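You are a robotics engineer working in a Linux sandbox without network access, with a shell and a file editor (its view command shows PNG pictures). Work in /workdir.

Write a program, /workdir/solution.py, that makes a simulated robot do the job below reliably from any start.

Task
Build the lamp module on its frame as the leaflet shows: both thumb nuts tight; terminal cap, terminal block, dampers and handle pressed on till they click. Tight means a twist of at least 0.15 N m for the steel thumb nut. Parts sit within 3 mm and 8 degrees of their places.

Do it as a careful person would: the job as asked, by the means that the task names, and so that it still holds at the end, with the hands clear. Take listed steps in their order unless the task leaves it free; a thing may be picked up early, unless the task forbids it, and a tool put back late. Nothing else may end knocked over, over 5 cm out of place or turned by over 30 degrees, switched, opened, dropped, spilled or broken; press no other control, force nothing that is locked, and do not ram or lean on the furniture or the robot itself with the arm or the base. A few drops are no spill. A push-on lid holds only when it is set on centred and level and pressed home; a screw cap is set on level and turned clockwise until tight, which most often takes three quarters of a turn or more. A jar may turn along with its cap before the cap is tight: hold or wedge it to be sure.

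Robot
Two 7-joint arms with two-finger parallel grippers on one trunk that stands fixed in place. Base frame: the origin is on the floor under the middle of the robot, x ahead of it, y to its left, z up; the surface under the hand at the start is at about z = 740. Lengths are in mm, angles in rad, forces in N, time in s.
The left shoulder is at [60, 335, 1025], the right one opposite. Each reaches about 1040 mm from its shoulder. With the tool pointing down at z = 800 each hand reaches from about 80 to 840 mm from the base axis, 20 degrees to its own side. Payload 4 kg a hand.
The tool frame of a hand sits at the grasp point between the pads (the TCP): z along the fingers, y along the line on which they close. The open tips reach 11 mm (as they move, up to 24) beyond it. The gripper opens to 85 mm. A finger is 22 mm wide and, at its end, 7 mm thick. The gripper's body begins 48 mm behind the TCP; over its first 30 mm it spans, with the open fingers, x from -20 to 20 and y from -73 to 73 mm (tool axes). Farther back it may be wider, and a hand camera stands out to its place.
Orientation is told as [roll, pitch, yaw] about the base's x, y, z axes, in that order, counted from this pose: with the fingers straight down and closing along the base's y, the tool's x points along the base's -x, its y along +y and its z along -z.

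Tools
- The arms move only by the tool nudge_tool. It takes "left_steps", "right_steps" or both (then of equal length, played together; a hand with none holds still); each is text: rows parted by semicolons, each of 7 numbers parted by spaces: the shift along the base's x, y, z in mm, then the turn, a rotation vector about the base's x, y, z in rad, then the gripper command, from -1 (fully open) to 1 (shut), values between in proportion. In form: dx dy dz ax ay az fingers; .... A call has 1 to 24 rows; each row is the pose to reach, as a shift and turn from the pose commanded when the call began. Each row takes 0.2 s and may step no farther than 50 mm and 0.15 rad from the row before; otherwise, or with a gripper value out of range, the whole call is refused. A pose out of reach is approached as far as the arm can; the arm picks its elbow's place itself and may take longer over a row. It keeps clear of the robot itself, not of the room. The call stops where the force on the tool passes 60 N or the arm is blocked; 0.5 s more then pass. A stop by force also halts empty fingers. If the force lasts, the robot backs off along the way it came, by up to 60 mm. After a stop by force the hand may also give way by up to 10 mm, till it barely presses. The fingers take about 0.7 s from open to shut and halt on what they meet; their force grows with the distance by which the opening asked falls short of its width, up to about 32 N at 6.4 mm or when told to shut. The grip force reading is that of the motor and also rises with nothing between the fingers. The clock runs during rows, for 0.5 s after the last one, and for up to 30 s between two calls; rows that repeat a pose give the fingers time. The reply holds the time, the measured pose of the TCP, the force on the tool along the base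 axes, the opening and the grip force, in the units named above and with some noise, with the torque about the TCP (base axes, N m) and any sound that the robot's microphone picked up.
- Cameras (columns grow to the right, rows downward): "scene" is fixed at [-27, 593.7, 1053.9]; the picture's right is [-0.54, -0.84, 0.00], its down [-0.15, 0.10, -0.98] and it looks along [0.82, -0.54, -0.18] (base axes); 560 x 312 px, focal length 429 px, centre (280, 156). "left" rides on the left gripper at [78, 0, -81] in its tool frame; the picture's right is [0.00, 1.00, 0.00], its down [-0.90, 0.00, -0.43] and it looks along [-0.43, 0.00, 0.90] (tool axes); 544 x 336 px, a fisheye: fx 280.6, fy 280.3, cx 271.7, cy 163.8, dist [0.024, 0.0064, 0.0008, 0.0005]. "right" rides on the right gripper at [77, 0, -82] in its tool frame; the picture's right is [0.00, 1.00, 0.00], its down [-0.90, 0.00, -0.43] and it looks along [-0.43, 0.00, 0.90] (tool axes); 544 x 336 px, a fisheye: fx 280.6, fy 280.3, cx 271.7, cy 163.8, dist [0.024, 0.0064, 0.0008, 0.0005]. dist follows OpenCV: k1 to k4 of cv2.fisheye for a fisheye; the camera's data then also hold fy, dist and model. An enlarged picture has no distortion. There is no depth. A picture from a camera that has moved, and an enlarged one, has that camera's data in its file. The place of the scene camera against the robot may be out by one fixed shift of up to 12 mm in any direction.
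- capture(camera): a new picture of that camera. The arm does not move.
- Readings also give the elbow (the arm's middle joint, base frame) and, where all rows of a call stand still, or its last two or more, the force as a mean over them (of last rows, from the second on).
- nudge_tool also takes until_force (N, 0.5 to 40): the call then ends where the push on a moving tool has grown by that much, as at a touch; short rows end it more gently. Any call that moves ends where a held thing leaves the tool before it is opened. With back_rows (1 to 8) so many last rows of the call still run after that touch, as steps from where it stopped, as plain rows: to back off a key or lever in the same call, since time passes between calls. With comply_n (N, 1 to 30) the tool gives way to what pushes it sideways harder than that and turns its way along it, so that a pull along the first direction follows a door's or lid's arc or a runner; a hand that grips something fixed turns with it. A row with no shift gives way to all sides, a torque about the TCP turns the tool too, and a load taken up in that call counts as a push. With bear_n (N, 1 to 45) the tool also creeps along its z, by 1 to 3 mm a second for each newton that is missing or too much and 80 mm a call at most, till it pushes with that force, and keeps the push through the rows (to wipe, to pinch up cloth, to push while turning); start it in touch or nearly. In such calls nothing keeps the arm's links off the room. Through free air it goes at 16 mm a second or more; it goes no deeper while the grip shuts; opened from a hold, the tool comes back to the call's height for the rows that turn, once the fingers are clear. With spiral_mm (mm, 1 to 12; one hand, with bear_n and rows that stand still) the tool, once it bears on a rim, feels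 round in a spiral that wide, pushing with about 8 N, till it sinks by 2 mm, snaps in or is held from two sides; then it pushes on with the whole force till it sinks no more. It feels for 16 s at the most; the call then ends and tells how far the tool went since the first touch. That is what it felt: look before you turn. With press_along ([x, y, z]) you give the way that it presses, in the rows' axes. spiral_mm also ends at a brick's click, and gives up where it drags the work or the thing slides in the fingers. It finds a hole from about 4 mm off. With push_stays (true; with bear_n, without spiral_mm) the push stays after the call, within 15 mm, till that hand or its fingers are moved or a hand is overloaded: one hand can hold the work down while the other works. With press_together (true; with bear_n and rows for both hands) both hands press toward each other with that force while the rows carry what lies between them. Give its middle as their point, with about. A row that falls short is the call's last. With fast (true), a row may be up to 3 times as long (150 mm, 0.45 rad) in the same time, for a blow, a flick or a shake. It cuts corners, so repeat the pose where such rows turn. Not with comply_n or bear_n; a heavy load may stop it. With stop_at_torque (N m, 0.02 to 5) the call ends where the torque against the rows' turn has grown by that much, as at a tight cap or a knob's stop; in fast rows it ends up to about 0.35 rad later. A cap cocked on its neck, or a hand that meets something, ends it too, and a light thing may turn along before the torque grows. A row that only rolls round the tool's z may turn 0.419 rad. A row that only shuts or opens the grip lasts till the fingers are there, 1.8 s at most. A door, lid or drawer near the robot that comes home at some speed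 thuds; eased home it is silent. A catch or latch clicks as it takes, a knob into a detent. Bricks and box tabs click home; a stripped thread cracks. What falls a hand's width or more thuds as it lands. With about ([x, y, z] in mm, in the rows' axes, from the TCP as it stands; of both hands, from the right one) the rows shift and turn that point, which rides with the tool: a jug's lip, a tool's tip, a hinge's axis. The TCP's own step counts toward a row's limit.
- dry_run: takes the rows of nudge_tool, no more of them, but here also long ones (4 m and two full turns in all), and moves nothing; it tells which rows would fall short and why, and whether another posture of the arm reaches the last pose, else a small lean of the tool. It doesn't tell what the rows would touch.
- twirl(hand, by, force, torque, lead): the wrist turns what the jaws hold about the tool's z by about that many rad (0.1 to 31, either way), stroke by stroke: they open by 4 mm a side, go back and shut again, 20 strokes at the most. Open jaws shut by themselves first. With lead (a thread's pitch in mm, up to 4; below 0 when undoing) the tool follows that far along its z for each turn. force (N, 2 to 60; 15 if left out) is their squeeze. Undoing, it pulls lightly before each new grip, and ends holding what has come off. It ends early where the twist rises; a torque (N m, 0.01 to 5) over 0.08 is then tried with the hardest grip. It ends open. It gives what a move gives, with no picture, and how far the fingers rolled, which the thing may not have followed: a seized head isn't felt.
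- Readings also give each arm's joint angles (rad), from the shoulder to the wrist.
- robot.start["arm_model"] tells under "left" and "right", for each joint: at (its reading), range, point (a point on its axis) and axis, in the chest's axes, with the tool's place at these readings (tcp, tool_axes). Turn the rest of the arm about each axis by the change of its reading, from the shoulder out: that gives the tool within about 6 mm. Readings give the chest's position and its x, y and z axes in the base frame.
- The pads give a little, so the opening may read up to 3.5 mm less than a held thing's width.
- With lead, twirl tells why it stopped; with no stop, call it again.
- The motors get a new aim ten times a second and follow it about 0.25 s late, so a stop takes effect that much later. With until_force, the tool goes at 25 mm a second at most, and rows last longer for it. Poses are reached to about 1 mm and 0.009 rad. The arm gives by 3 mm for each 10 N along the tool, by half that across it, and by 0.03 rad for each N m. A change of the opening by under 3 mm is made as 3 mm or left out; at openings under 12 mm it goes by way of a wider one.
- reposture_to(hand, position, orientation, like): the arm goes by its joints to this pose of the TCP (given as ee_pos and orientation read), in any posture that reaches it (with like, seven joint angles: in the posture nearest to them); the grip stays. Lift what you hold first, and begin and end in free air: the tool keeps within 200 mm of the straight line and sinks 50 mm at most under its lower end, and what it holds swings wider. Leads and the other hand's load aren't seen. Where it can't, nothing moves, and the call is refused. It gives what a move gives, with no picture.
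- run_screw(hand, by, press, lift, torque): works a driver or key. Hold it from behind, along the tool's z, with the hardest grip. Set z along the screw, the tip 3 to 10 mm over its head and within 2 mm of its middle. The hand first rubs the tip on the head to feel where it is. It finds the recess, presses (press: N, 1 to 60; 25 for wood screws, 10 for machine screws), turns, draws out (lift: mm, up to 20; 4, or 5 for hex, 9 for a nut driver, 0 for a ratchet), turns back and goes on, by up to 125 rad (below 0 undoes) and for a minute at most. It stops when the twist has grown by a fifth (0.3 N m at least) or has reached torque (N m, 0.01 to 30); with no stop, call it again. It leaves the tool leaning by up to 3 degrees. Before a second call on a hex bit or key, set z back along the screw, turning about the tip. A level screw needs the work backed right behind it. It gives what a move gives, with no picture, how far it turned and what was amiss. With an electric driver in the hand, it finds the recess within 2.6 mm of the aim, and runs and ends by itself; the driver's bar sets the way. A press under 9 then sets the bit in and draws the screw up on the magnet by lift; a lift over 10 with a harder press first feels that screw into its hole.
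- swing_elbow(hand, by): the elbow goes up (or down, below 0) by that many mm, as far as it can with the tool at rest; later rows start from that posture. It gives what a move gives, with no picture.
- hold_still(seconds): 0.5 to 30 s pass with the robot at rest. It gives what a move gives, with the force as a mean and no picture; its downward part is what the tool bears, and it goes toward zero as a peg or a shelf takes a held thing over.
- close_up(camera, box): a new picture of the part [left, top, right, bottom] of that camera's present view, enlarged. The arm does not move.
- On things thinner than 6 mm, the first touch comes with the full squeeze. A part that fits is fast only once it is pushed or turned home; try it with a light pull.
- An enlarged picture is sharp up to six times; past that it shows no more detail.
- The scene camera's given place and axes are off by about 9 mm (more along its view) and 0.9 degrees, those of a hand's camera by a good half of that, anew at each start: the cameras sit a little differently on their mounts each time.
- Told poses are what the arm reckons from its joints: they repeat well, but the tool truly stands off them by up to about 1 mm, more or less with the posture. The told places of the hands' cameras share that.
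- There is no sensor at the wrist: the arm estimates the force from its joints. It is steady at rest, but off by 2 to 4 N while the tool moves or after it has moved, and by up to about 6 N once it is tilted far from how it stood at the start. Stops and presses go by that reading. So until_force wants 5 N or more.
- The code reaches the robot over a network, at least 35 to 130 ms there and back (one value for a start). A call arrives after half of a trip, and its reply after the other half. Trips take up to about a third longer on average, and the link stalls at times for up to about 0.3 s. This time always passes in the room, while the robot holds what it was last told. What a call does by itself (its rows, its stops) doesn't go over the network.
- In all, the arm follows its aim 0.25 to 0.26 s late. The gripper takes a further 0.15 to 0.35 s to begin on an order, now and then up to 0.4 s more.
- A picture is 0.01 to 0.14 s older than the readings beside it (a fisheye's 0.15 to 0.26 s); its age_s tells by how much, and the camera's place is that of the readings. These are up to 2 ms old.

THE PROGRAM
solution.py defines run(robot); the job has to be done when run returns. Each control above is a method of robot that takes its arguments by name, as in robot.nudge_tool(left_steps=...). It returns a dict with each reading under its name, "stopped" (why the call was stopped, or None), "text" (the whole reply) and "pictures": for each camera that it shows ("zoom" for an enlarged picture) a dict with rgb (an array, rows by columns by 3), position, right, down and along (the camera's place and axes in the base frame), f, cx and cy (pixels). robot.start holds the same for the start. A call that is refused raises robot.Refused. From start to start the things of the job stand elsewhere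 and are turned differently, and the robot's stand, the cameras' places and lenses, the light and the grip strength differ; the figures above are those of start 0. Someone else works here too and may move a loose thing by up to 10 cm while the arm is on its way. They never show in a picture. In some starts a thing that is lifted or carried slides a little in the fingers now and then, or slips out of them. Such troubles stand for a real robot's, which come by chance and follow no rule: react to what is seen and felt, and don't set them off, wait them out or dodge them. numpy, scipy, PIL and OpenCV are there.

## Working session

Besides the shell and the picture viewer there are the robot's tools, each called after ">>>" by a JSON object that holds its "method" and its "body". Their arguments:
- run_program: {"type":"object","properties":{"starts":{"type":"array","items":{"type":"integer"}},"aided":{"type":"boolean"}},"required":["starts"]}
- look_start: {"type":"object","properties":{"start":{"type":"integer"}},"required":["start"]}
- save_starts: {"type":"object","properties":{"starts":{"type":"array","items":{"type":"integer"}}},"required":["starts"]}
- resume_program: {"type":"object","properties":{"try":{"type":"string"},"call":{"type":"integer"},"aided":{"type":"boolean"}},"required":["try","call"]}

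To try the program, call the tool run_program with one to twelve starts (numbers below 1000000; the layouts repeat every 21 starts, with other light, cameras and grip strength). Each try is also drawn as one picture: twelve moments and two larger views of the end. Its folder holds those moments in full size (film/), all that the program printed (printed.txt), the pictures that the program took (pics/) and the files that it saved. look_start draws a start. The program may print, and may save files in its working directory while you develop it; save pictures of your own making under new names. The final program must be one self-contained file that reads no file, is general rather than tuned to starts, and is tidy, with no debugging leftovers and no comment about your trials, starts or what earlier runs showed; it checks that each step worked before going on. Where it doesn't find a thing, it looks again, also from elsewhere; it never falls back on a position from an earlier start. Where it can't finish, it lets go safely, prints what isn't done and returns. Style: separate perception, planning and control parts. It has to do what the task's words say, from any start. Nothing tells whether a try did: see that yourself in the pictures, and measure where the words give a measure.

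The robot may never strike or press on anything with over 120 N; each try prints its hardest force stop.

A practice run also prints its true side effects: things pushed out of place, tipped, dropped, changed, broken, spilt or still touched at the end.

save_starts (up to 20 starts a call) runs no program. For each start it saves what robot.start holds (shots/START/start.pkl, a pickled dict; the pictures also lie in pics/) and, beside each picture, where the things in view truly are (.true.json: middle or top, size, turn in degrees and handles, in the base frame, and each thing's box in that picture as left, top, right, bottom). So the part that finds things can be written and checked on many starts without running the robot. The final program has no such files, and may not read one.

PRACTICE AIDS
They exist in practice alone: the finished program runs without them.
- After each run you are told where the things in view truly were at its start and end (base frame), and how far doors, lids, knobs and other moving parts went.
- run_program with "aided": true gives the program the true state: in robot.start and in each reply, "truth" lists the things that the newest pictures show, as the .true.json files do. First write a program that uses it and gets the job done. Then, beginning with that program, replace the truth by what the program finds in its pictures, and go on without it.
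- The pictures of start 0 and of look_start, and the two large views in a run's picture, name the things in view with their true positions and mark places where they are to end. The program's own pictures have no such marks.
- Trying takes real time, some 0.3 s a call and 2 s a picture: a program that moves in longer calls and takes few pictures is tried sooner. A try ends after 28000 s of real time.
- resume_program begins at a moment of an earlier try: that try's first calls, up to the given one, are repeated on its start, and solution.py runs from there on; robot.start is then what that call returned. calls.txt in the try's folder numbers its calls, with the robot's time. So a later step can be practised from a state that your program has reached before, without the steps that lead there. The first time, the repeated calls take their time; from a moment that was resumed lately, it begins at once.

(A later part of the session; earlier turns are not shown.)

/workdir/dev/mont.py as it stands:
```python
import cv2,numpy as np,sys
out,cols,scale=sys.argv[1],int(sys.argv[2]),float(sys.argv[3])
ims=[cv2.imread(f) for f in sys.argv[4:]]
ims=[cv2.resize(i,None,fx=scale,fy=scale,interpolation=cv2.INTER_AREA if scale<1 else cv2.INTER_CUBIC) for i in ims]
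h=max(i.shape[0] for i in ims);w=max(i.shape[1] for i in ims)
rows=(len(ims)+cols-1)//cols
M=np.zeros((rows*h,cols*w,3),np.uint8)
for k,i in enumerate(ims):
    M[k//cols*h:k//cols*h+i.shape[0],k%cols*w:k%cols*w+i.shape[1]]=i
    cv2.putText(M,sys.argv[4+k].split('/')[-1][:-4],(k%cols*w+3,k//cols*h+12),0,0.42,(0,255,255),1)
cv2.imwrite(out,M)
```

>>> {"method": "run_program", "body": {"starts": [18], "aided": true}}

```text
start 18: the program ran to its end; ended at 186 s after 150 calls; force stops 0; side effects: none; picture: runs/005_start18/film.png
truly, at the start (base frame, mm): lamp frame middle [658.0, 27.0, 759.0], turned -74.0 degrees; front glass middle [615.0, 191.0, 745.0], turned -55.0 degrees; vent screen middle [770.0, -110.0, 762.0], turned -8.0 degrees; vent screen middle [765.0, -144.0, 762.0], turned -8.0 degrees; reflector lamp middle [804.0, 99.0, 768.0], turned -78.0 degrees; clamp plate middle [746.0, 285.0, 747.0], turned -99.0 degrees; air duct middle [760.0, -182.0, 764.0], turned -8.0 degrees; hour counter card middle [755.0, -219.0, 762.0], turned -8.0 degrees; steel thumb nut middle [610.0, 275.0, 755.0], turned -66.0 degrees; blue damper middle [555.0, 9.0, 748.0], turned -84.0 degrees; steel thumb nut middle [673.0, 342.0, 755.0], turned -73.0 degrees; blue damper middle [578.0, -116.0, 748.0], turned -86.0 degrees; terminal cap middle [724.0, 190.0, 748.0], turned -121.0 degrees; terminal block middle [800.0, -46.0, 752.0], turned -127.0 degrees; lamp handle middle [631.0, -240.0, 759.0], turned -113.0 degrees; slotted parts holder middle [762.0, -164.0, 748.0], turned -98.0 degrees
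truly, at the end (base frame, mm): lamp frame middle [658.0, 27.0, 759.0], turned -74.0 degrees; front glass middle [615.0, 191.0, 745.0], turned -55.0 degrees; vent screen middle [770.0, -110.0, 762.0], turned -8.0 degrees; vent screen middle [765.0, -144.0, 762.0], turned -8.0 degrees; reflector lamp middle [804.0, 99.0, 768.0], turned -78.0 degrees; clamp plate middle [746.0, 285.0, 747.0], turned -99.0 degrees; air duct middle [760.0, -182.0, 764.0], turned -8.0 degrees; hour counter card middle [755.0, -219.0, 762.0], turned -8.0 degrees; steel thumb nut middle [610.0, 275.0, 755.0], turned -66.0 degrees; blue damper middle [555.0, 9.0, 748.0], turned -84.0 degrees; steel thumb nut middle [673.0, 342.0, 755.0], turned -73.0 degrees; blue damper middle [578.0, -116.0, 748.0], turned -86.0 degrees; terminal cap middle [724.0, 190.0, 748.0], turned -121.0 degrees; terminal block middle [800.0, -46.0, 752.0], turned -127.0 degrees; lamp handle middle [631.0, -240.0, 759.0], turned -113.0 degrees; slotted parts holder middle [762.0, -164.0, 748.0], turned -98.0 degrees
[{'name': 'lamp frame', 'centre': [658.0, 27.0, 759.0], 'size': [175.0, 90.0, 38.0], 'yaw': -74.0, 'tilt': 0, 'foot_top_z': [740.0, 778.0]}, {'name': 'front glass', 'centre': [615.0, 191.0, 745.0], 'size': [32.0, 32.0, 10.0], 'yaw': -55.0, 'tilt': 0, 'foot_top_z': [740.0, 750.0]}, {'name': 'vent screen', 'centre': [770.0, -110.0, 762.0], 'size': [40.0, 5.0, 28.0], 'yaw': -8.0, 'tilt': 0, 'foot_top_z': [748.0, 776.0]}, {'name': 'vent screen', 'centre': [765.0, -144.0, 762.0], 'size': [40.0, 5.0, 28.0], 'yaw': -8.0, 'tilt': 0, 'foot_top_z': [748.0, 776.0]}, {'name': 'reflector lamp', 'centre': [804.0, 99.0, 768.0], 'size': [52.0, 52.0, 56.0], 'yaw': -78.0, 'tilt': 0, 'foot_top_z': [740.0, 796.0]}, {'name':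 'clamp plate', 'centre': [746.0, 285.0, 747.0], 'size': [92.0, 58.0, 14.0], 'yaw': -99.0, 'tilt': 0, 'foot_top_z': [740.0, 754.0]}, {'name': 'air duct', 'centre': [760.0, -182.0, 764.0], 'size': [44.0, 11.0, 32.0], 'yaw': -8.0, 'tilt': 0, 'foot_top_z': [748.0, 780.0]}, {'name': 'hour counter card', 'centre': [755.0, -219.0, 762.0], 'size': [22.0, 5.0, 28.0], 'yaw': -8.0, 'tilt': 0, 'foot_top_z': [748.0, 776.0]}, {'name': 'steel thumb nut', 'centre': [610.0, 275.0, 755.0], 'size': [23.0, 23.0, 30.0], 'yaw': -66.0, 'tilt': 0, 'foot_top_z': [740.0, 770.0]}, {'name': 'blue damper', 'centre': [555.0, 9.0, 748.0], 'size': [15.0, 15.0, 16.0], 'yaw': -84.0, 'tilt': 0, 'foot_top_z': [740.0, 756.0]}, {'name': 'steel thumb nut', 'centre': [673.0, 342.0, 755.0], 'size': [23.0, 23.0, 30.0], 'yaw': -73.0, 'tilt': 0, 'foot_top_z': [740.0, 770.0]}, {'name': 'blue damper', 'centre': [578.0, -116.0, 748.0], 'size': [15.0, 15.0, 16.0], 'yaw': -86.0, 'tilt': 0, 'foot_top_z': [740.0, 756.0]}, {'name': 'terminal cap', 'centre': [724.0, 190.0, 748.0], 'size': [16.0, 16.0, 16.0], 'yaw': -121.0, 'tilt': 0, 'foot_top_z': [740.0, 756.0]}, {'name': 'terminal block', 'centre': [800.0, -46.0, 752.0], 'size': [15.0, 24.0, 24.0], 'yaw': -127.0, 'tilt': 0, 'foot_top_z': [740.0, 764.0]}, {'name': 'lamp handle', 'centre': [631.0, -240.0, 759.0], 'size': [12.0, 46.0, 39.0], 'yaw': -113.0, 'tilt': 0, 'foot_top_z': [740.0, 779.0]}, {'name': 'slotted parts holder', 'centre': [762.0, -164.0, 748.0], 'size': [144.0, 70.0, 17.0], 'yaw': -98.0, 'tilt': 0, 'foot_top_z': [740.0, 757.0]}]
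low [658.  27. 748.] 3.14 [605.57214557  27.08349948 833.53053904]
```

```bash
cd /workdir/runs/005_start18; python3 ../../dev/mont.py /tmp/m.png 4 0.72 glass_?_zoom.png lamp_?_zoom.png plate_?_zoom.png nut_?_zoom.png;  python3 ../../dev/mont.py /tmp/m2.png 6 0.55 {cap,damper,handle,block,screen,duct,card}_[012]_zoom.png {handle,screen,card}_3_zoom.png
```

```text
(no output)
```

View /tmp/m.png

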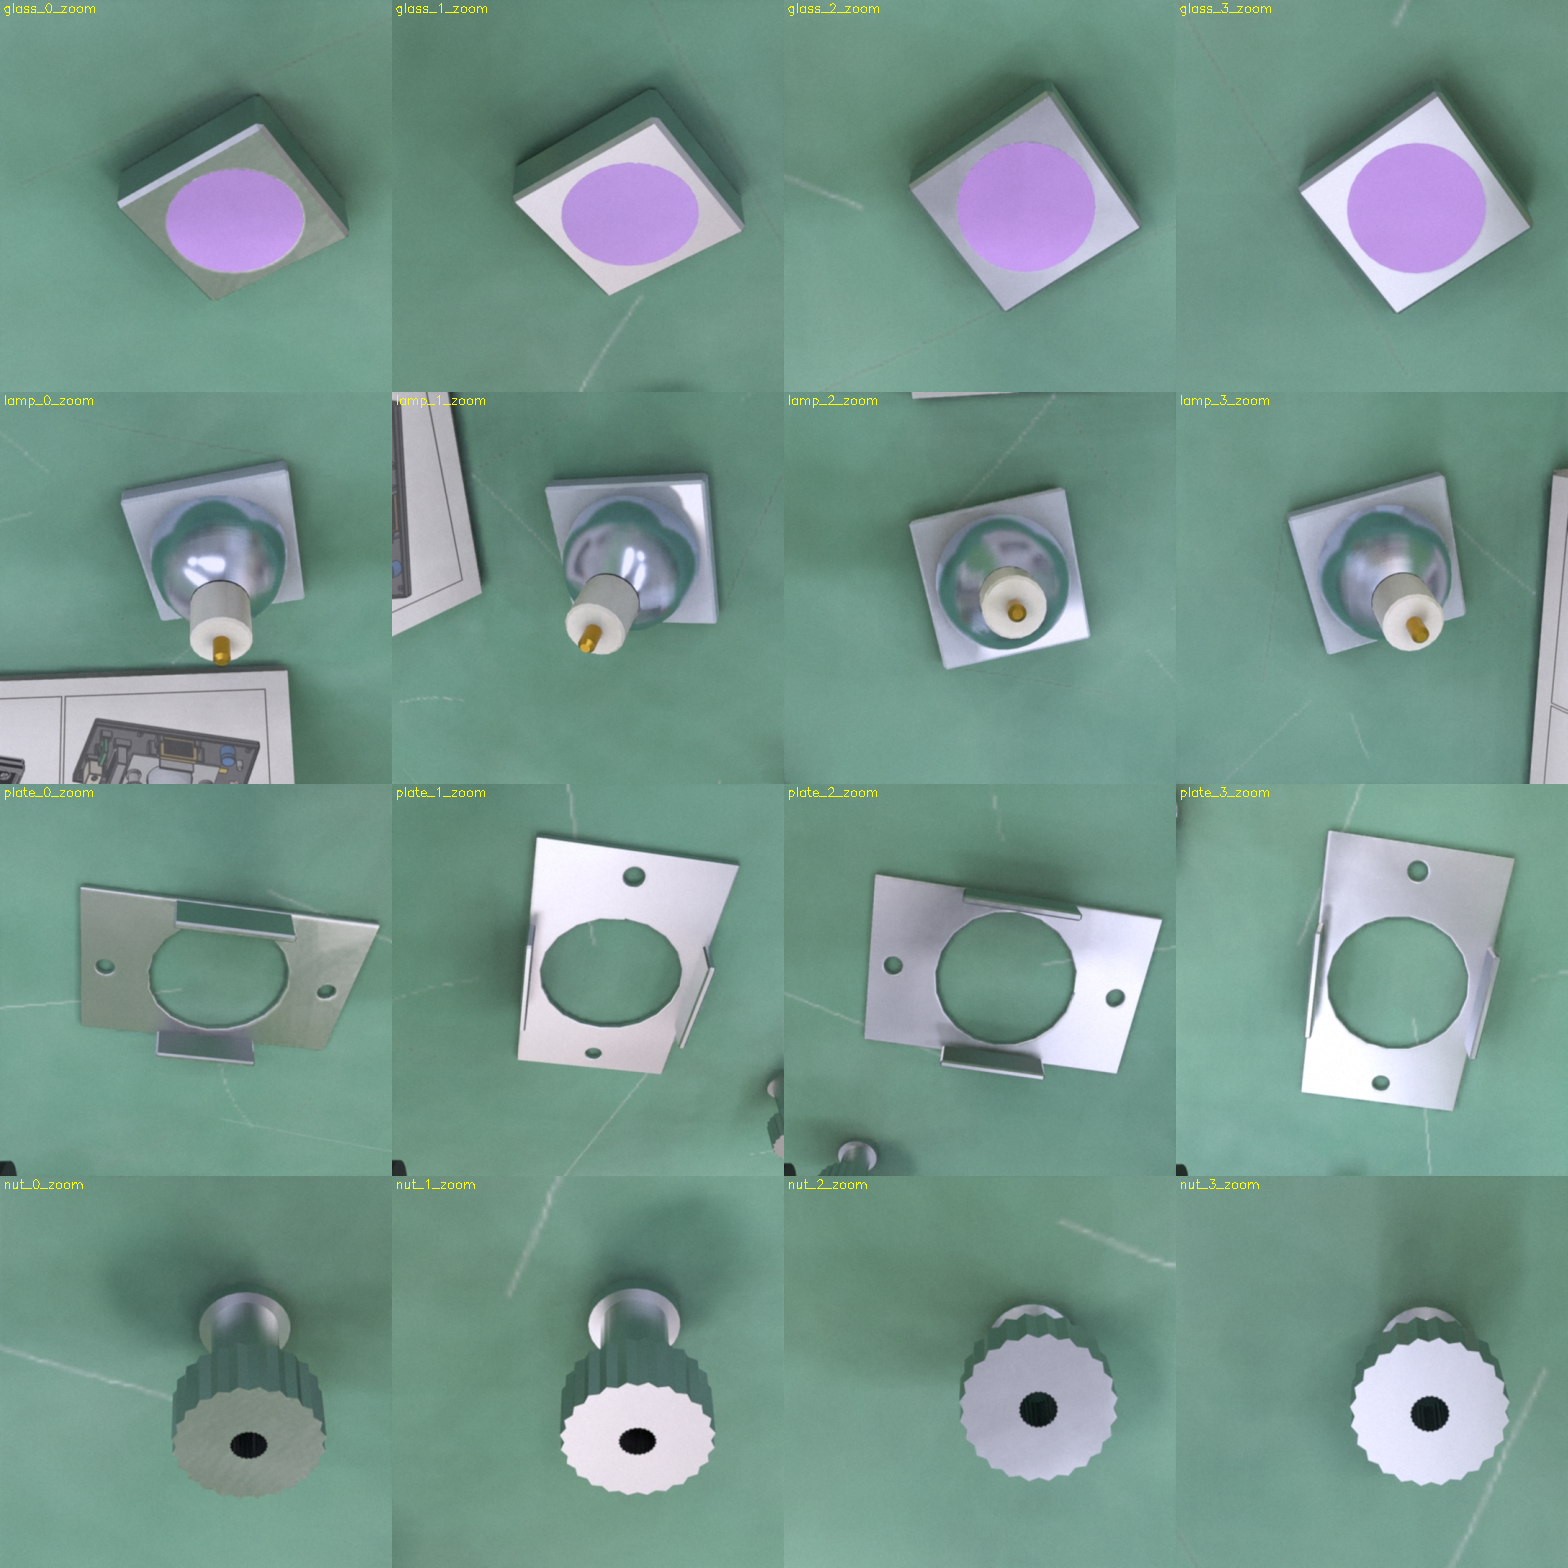

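View /tmp/m2.png

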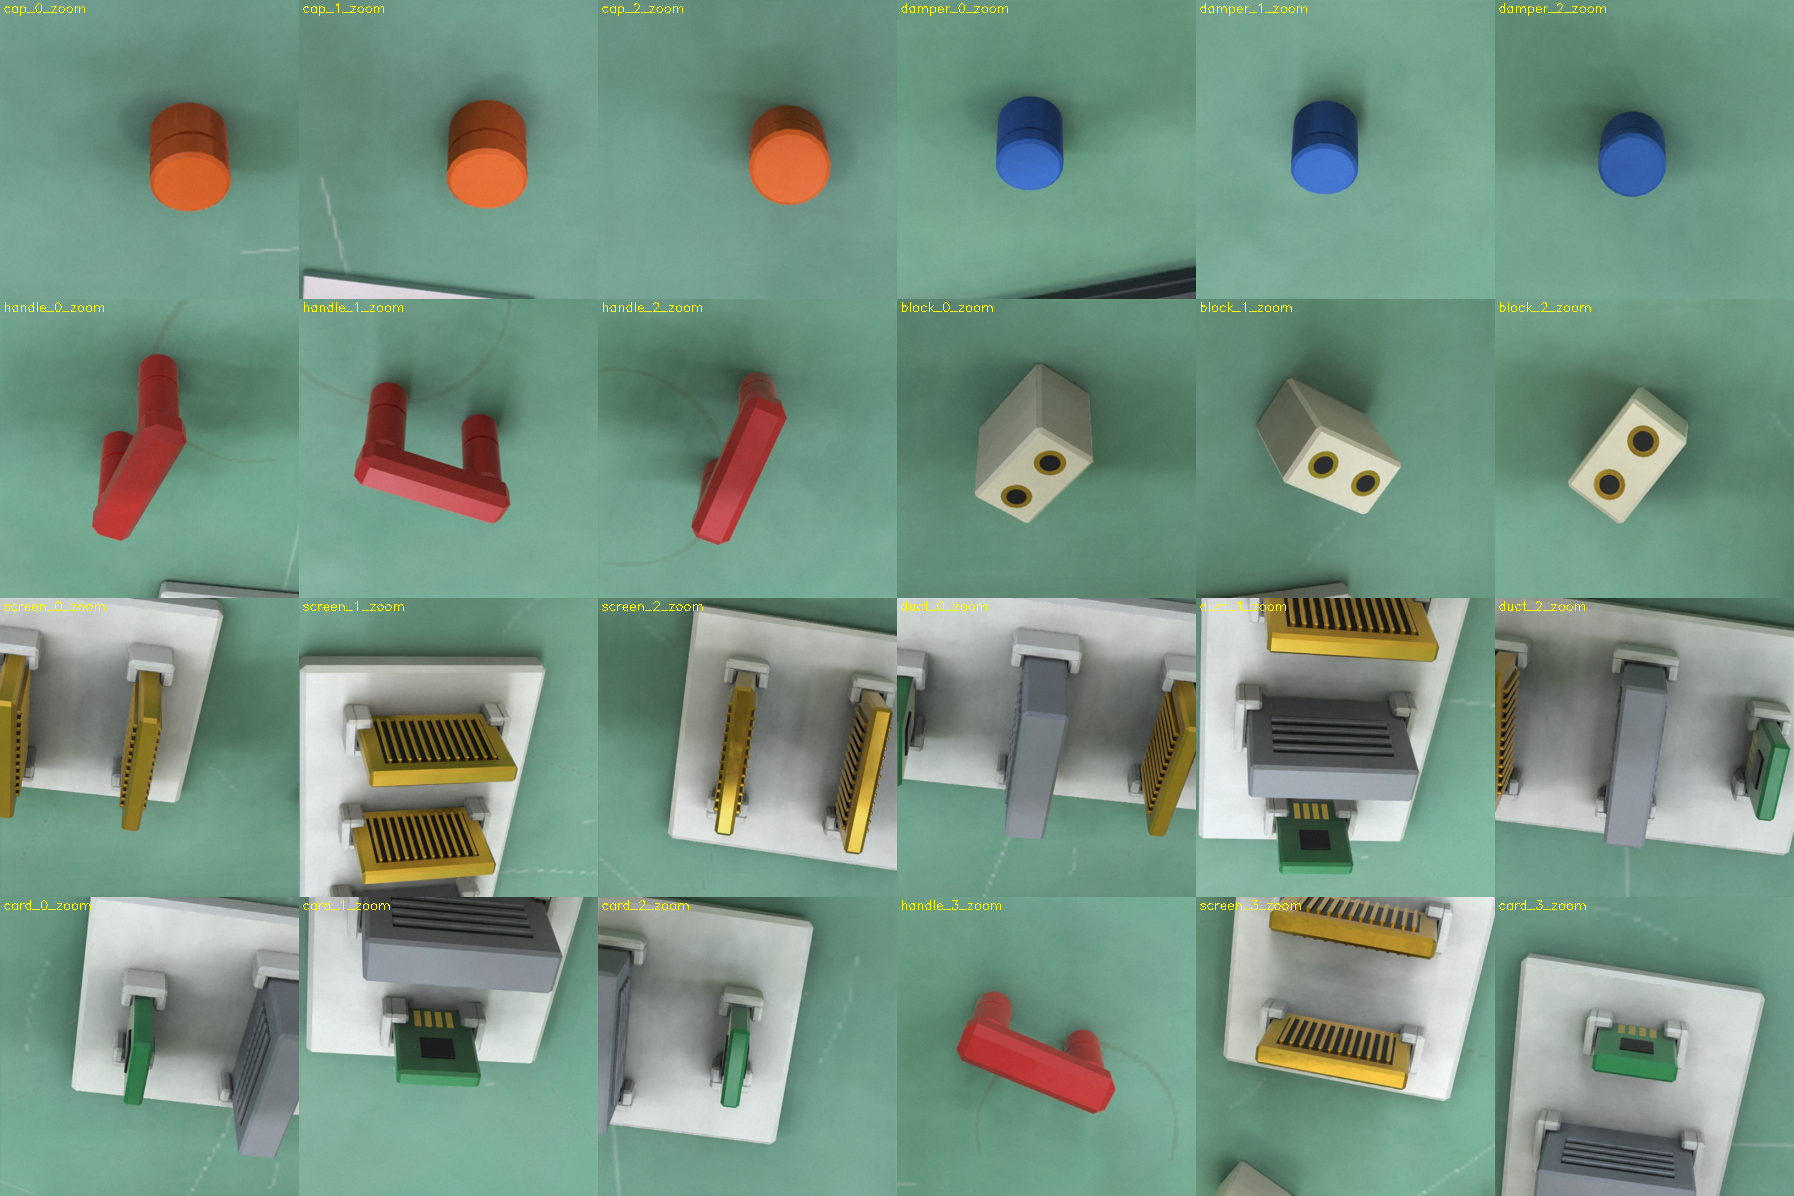

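```bash
cd /workdir && cat > dev/geo.py <<'E'
import numpy as np, cv2, pickle, glob
from scipy.spatial.transform import Rotation as Rot
from scipy.optimize import least_squares
def load(f): return pickle.load(open(f,'rb'))
def nom(v):
    R=np.array([v['right'],v['down'],v['along']]).T
    U,_,Vt=np.linalg.svd(R)
    return np.array(v['position'],float),U@Vt
def campose(v,d):
    p,R=nom(v)
    return p+R@d[:3],R@Rot.from_rotvec(d[3:6]).as_matrix()
def proj(v,d,P):
    p,R=campose(v,d); q=(np.atleast_2d(P)-p)@R
    f=v['f']*(1+(d[6] if len(d)>6 else 0))
    return q[:,:2]/q[:,2:]*f+[v['cx']-.5,v['cy']-.5]
def Rz(a): return Rot.from_rotvec([0,0,a]).as_matrix()
def ortho(v,d,c,yaw,z,x0,x1,y0,y1,s=8):
    X,Y=np.meshgrid(np.arange(x0,x1,1/s),np.arange(y1,y0,-1/s))
    P=np.stack([X.ravel(),Y.ravel(),np.full(X.size,z)],1)@Rz(yaw).T+c
    u=proj(v,d,P).astype(np.float32)
    return cv2.remap(v['rgb'],u[:,0].reshape(X.shape),u[:,1].reshape(X.shape),cv2.INTER_CUBIC)
E
cat > /tmp/a.py <<'E'
import sys; sys.path.insert(0,'/workdir/dev')
from geo import *
c=np.array([658,27,740.]);yaw=np.radians(-74)
obs=[]
S0=np.array([[-80,37,8],[-80,-37,8],[41,37,8],[41,-37,8.]])
tiles=[]
for f in sorted(glob.glob('runs/005_start18/f?_?_zoom.pkl')):
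    v=load(f); g=cv2.GaussianBlur(v['rgb'].min(2).astype(np.float32),(0,0),0.8)
    for k,s in enumerate(S0):
        u=proj(v,np.zeros(6),Rz(yaw)@s+c)[0]
        if not(40<u[0]<504 and 40<u[1]<504): continue
        x,y=u.round().astype(int)
        t=np.zeros((100,100,3),np.uint8); t=cv2.getRectSubPix(v['rgb'],(100,100),(float(x),float(y)))
        tiles.append(t)
tiles+= [tiles[0]*0]*(-len(tiles)%12)
cv2.imwrite('/tmp/m.png',np.vstack([np.hstack(tiles[i:i+12]) for i in range(0,len(tiles),12)])[:,:,::-1])
E
python3 /tmp/a.py
```

```text
(no output)
```

View /tmp/m.png

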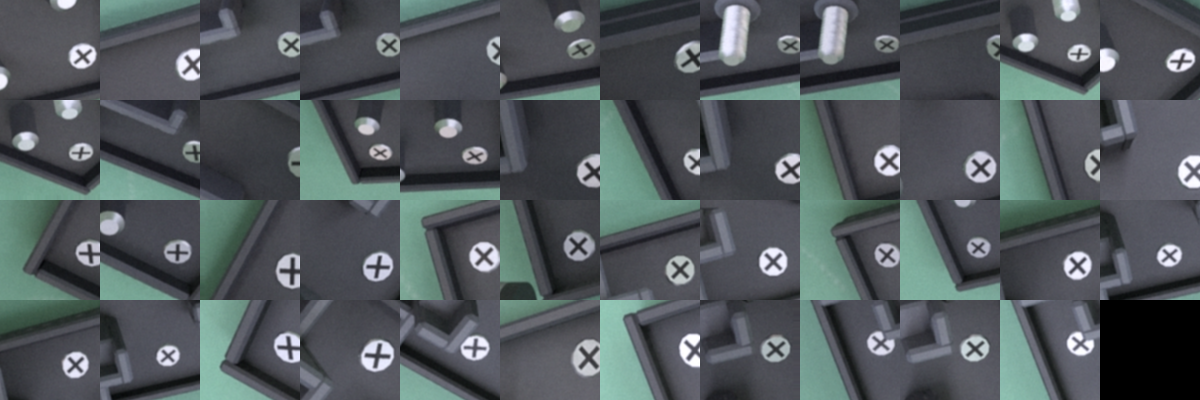

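```bash
cd /workdir && cat > dev/ba0.py <<'E'
import sys; sys.path.insert(0,'/workdir/dev')
from geo import *
c=np.array([658,27,740.]);yaw=np.radians(-74)
S0=np.array([[-80,37,8],[-80,-37,8],[41,37,8],[41,-37,8.]])
d=np.zeros(7); d[4]=-0.022; d[3]=0.004
views=[load(f) for f in sorted(glob.glob('runs/005_start18/f?_?_zoom.pkl'))]
s=10
X,Y=np.meshgrid(np.arange(-4.5,4.51,.1),np.arange(4.5,-4.51,-.1))
def templ(a):
    U=X*np.cos(a)+Y*np.sin(a);V=-X*np.sin(a)+Y*np.cos(a)
    T=(np.hypot(X,Y)<3).astype(np.float32)
    T[((abs(U)<2.2)&(abs(V)<.4))|((abs(V)<2.2)&(abs(U)<.4))]=0
    return cv2.GaussianBlur(T,(0,0),1.5)
TT=[templ(a) for a in np.radians(np.arange(0,90,10))]
for it,w in enumerate((12,6,6)):
    obs=[];tiles=[]
    for v in views:
        for k,p in enumerate(S0):
            u=proj(v,d,Rz(yaw)@p+c)[0]
            if not(25<u[0]<519 and 25<u[1]<519): continue
            o=ortho(v,d,c,yaw,p[2],p[0]-w,p[0]+w,p[1]-w,p[1]+w,s)
            g=o.mean(2).astype(np.float32)
            ms=[cv2.matchTemplate(g,T,cv2.TM_CCOEFF_NORMED) for T in TT]
            j=int(np.argmax([m.max() for m in ms])); m=ms[j]
            y,x=np.unravel_index(m.argmax(),m.shape)
            if m.max()<.85 or min(x,y)<1 or max(x,y)>m.shape[0]-2: continue
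            fx=.5*(m[y,x-1]-m[y,x+1])/(m[y,x-1]-2*m[y,x]+m[y,x+1]);fy=.5*(m[y-1,x]-m[y+1,x])/(m[y-1,x]-2*m[y,x]+m[y+1,x])
            q=np.array([p[0]-w+(x+fx+45)/s,p[1]+w-(y+fy+45)/s,p[2]])
            obs.append((v,k,proj(v,d,Rz(yaw)@q+c)[0],j,m.max()));tiles.append(o)
    def res(x):
        P=x[7:].reshape(4,3)@Rz(yaw).T+c
        return np.concatenate([proj(v,x[:7],P[k])[0]-u for v,k,u,*_ in obs])
    r=least_squares(res,np.r_[d,S0.ravel()],loss='soft_l1',x_scale='jac')
    d=r.x[:7];S0=r.x[7:].reshape(4,3)
    print(len(obs),d.round(4),'rms',np.sqrt((res(r.x)**2).mean()));print(S0.round(2))
print([(k,j,round(float(m),2)) for _,k,_,j,m in obs])
print(res(r.x).reshape(-1,2).round(1).tolist())
print(np.sqrt(np.diag(np.linalg.inv(r.jac.T@r.jac)))[:10])
for a,b in ((0,1),(2,3),(0,2),(1,3),(0,3),(1,2)): print(a,b,np.linalg.norm(S0[a]-S0[b]))
pickle.dump((d,S0),open('/tmp/ba0.pkl','wb'))
E
python3 dev/ba0.py
```

```text
46 [-5.8398e+00 -2.4140e+00  5.9087e+00 -3.4000e-03 -6.9000e-03 -5.6000e-03
 -3.5000e-03] rms 1.5530448663032428
[[-77.86  35.52   7.87]
 [-78.42 -34.82   7.53]
 [ 37.76  34.59   7.52]
 [ 37.26 -35.91   7.53]]
48 [-5.8837e+00 -2.4876e+00  6.1716e+00 -3.4000e-03 -6.4000e-03 -8.0000e-03
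 -1.8000e-03] rms 1.539173405275255
[[-77.75  35.26   7.74]
 [-78.15 -34.92   7.39]
 [ 37.59  34.6    7.42]
 [ 37.25 -35.77   7.23]]
48 [-5.8864e+00 -2.4941e+00  6.1743e+00 -3.4000e-03 -6.4000e-03 -8.0000e-03
 -1.8000e-03] rms 1.5412926966394782
[[-77.75  35.27   7.74]
 [-78.15 -34.92   7.39]
 [ 37.59  34.6    7.42]
 [ 37.25 -35.77   7.23]]
[(0, 3, 0.97), (1, 3, 0.98), (2, 3, 0.95), (3, 3, 0.97), (2, 3, 0.95), (3, 3, 0.97), (1, 3, 0.92), (3, 3, 0.87), (3, 3, 0.88), (0, 3, 0.92), (1, 3, 0.95), (0, 3, 0.91), (3, 3, 0.91), (3, 3, 0.9), (0, 3, 0.91), (1, 3, 0.91), (2, 3, 0.95), (3, 3, 0.96), (2, 3, 0.95), (0, 3, 0.97), (1, 3, 0.96), (2, 3, 0.96), (2, 3, 0.96), (0, 3, 0.96), (1, 3, 0.94), (2, 3, 0.97), (3, 3, 0.98), (0, 3, 0.97), (1, 3, 0.97), (2, 3, 0.96), (2, 3, 0.96), (3, 3, 0.98), (0, 3, 0.97), (1, 3, 0.97), (1, 3, 0.95), (2, 3, 0.98), (3, 3, 0.98), (2, 3, 0.98), (3, 3, 0.98), (0, 3, 0.95), (1, 3, 0.98), (2, 3, 0.98), (3, 3, 0.95), (0, 3, 0.94), (1, 3, 0.98), (3, 3, 0.92), (2, 3, 0.97), (3, 3, 0.93)]
[[-0.9, -1.1], [-0.5, -0.9], [-0.4, 0.3], [0.0, 0.2], [0.0, 0.6], [0.3, 0.3], [1.6, 5.6], [-1.3, 1.7], [0.7, 2.1], [1.3, -0.1], [1.1, -0.4], [-0.1, 0.8], [-0.2, -1.2], [-0.7, -0.5], [0.5, 0.0], [0.1, -0.0], [1.1, -1.1], [0.8, -1.4], [0.1, -0.8], [-0.7, -6.1], [0.1, -5.3], [-0.1, 3.0], [0.2, 0.1], [-1.7, 0.9], [-0.9, 0.6], [-0.4, -0.0], [0.5, 0.5], [5.7, 0.6], [3.9, 2.1], [1.9, -0.8], [-1.5, -2.2], [-1.6, -1.0], [-0.4, 0.0], [-0.6, -0.7], [-0.7, -0.3], [-0.2, 0.7], [-0.4, 0.9], [0.4, 0.4], [0.1, 0.9], [-1.6, -1.1], [-0.2, -1.2], [-1.1, 1.3], [-1.4, 0.2], [1.0, 0.8], [0.9, 1.2], [0.5, -0.9], [0.6, -0.2], [0.1, -1.2]]
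[0.40635619 0.52034344 1.50067996 0.00201396 0.00212041 0.00505103
 0.00780971 0.87470345 0.5528966  0.35063111]
0 1 70.18707828490525
2 3 70.36974380600722
0 2 115.34498932753492
1 3 115.40672902657653
0 3 135.1744622022625
1 2 135.01520861652287
```

```bash
cd /workdir && cat > dev/ba1.py <<'E'
# per-station camera poses from the screws, with the frame as reference
import sys; sys.path.insert(0,'/workdir/dev')
exec(open('/workdir/dev/ba0.py').read().split("print([(k,j")[0])
names=sorted(glob.glob('runs/005_start18/f?_?_zoom.pkl'))
idx={id(v):n for v,n in zip(views,names)}
keep=[o for o in obs if not idx[id(o[0])].endswith('_0_zoom.pkl') or True]
vi={id(v):i for i,v in enumerate(views)}
def res(x):
    S=np.array([[x[0],x[1],x[3]],[x[0],-x[1],x[3]],[x[2],x[1],x[3]],[x[2],-x[1],x[3]]])
    P=S@Rz(x[6]).T+[x[4],x[5],740]
    D=x[7:13]; st=x[13:73].reshape(10,6); pv=x[73:].reshape(-1,3)
    r=[proj(v,D+st[vi[id(v)]//3]+np.r_[pv[vi[id(v)]],0,0,0],P[k])[0]-u for v,k,u,*_ in keep]
    w=np.array([1/.7 if i%3==0 else 1/.03 for i in range(30)])
    return np.r_[np.concatenate(r)/.2,(st/[.3,.3,.3,.001,.001,.001]).ravel(),(pv*w[:,None]).ravel(),(x[0]+x[2]+40)/.01]
r=least_squares(res,np.r_[-78,35,37.5,7.5,658,27,yaw,d[:6],np.zeros(60+90)],x_scale='jac')
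x=r.x;print(x[:13].round(4));print(x[13:73].reshape(10,6).round(3)); print(np.std(res(x)[:len(keep)*2])*.2)
pickle.dump(({n:x[7:13]+x[13:73].reshape(10,6)[i//3]+np.r_[x[73:].reshape(-1,3)[i],0,0,0] for i,n in enumerate(names)},x[:13]),open('/tmp/ba1.pkl','wb'))
E
python3 dev/ba1.py | tail -15
cat > /tmp/a.py <<'E'
import sys; sys.path.insert(0,'/workdir/dev')
from geo import *
D,x=load('/tmp/ba1.pkl');c=np.array([x[4],x[5],740]);yaw=x[6]
def mos(st,z,s=9):
    out=[]
    for j,(a,b) in enumerate(((-92,-33),(-33,33),(33,92))):
        n=f'runs/005_start18/f{st}_{j}_zoom.pkl'
        out.append(ortho(load(n),D[n],c,yaw,z,a,b,-48,48,s))
    o=np.hstack(out); o=(255*(np.clip(o/160.,0,1))).astype(np.uint8)
    for X in range(-90,91,10):
        cv2.line(o,((X+92)*s,0),((X+92)*s,12),(255,255,0));cv2.putText(o,str(X),((X+92)*s,24),0,.4,(255,255,0))
        for Y in range(-40,41,10): cv2.circle(o,((X+92)*s,(48-Y)*s),1,(255,0,0),-1)
    return o
cv2.imwrite('/tmp/m.png',np.vstack([mos(6,7.5)])[:,:,::-1])
E
python3 /tmp/a.py
```

```text
 [ 37.25 -35.77   7.23]]
[-7.71468e+01  3.48081e+01  3.71468e+01  6.94460e+00  6.57537e+02
  2.69806e+01 -1.29020e+00 -7.17250e+00 -2.55260e+00  8.29880e+00
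 -2.40000e-03  4.00000e-04 -1.15000e-02]
[[ 0.038  0.118  0.149  0.    -0.001  0.001]
 [-0.051  0.163 -0.015 -0.    -0.    -0.   ]
 [-0.047 -0.127 -0.045  0.001  0.    -0.   ]
 [ 0.092 -0.281  0.136  0.001  0.001  0.   ]
 [ 0.11   0.219  0.049 -0.001  0.    -0.   ]
 [ 0.155  0.083 -0.351  0.     0.    -0.001]
 [-0.069 -0.303  0.078 -0.001 -0.     0.002]
 [-0.035  0.063  0.007 -0.001 -0.001 -0.   ]
 [-0.154  0.146  0.045  0.     0.    -0.001]
 [-0.039 -0.08  -0.053  0.     0.    -0.001]]
0.24677331891734317
```

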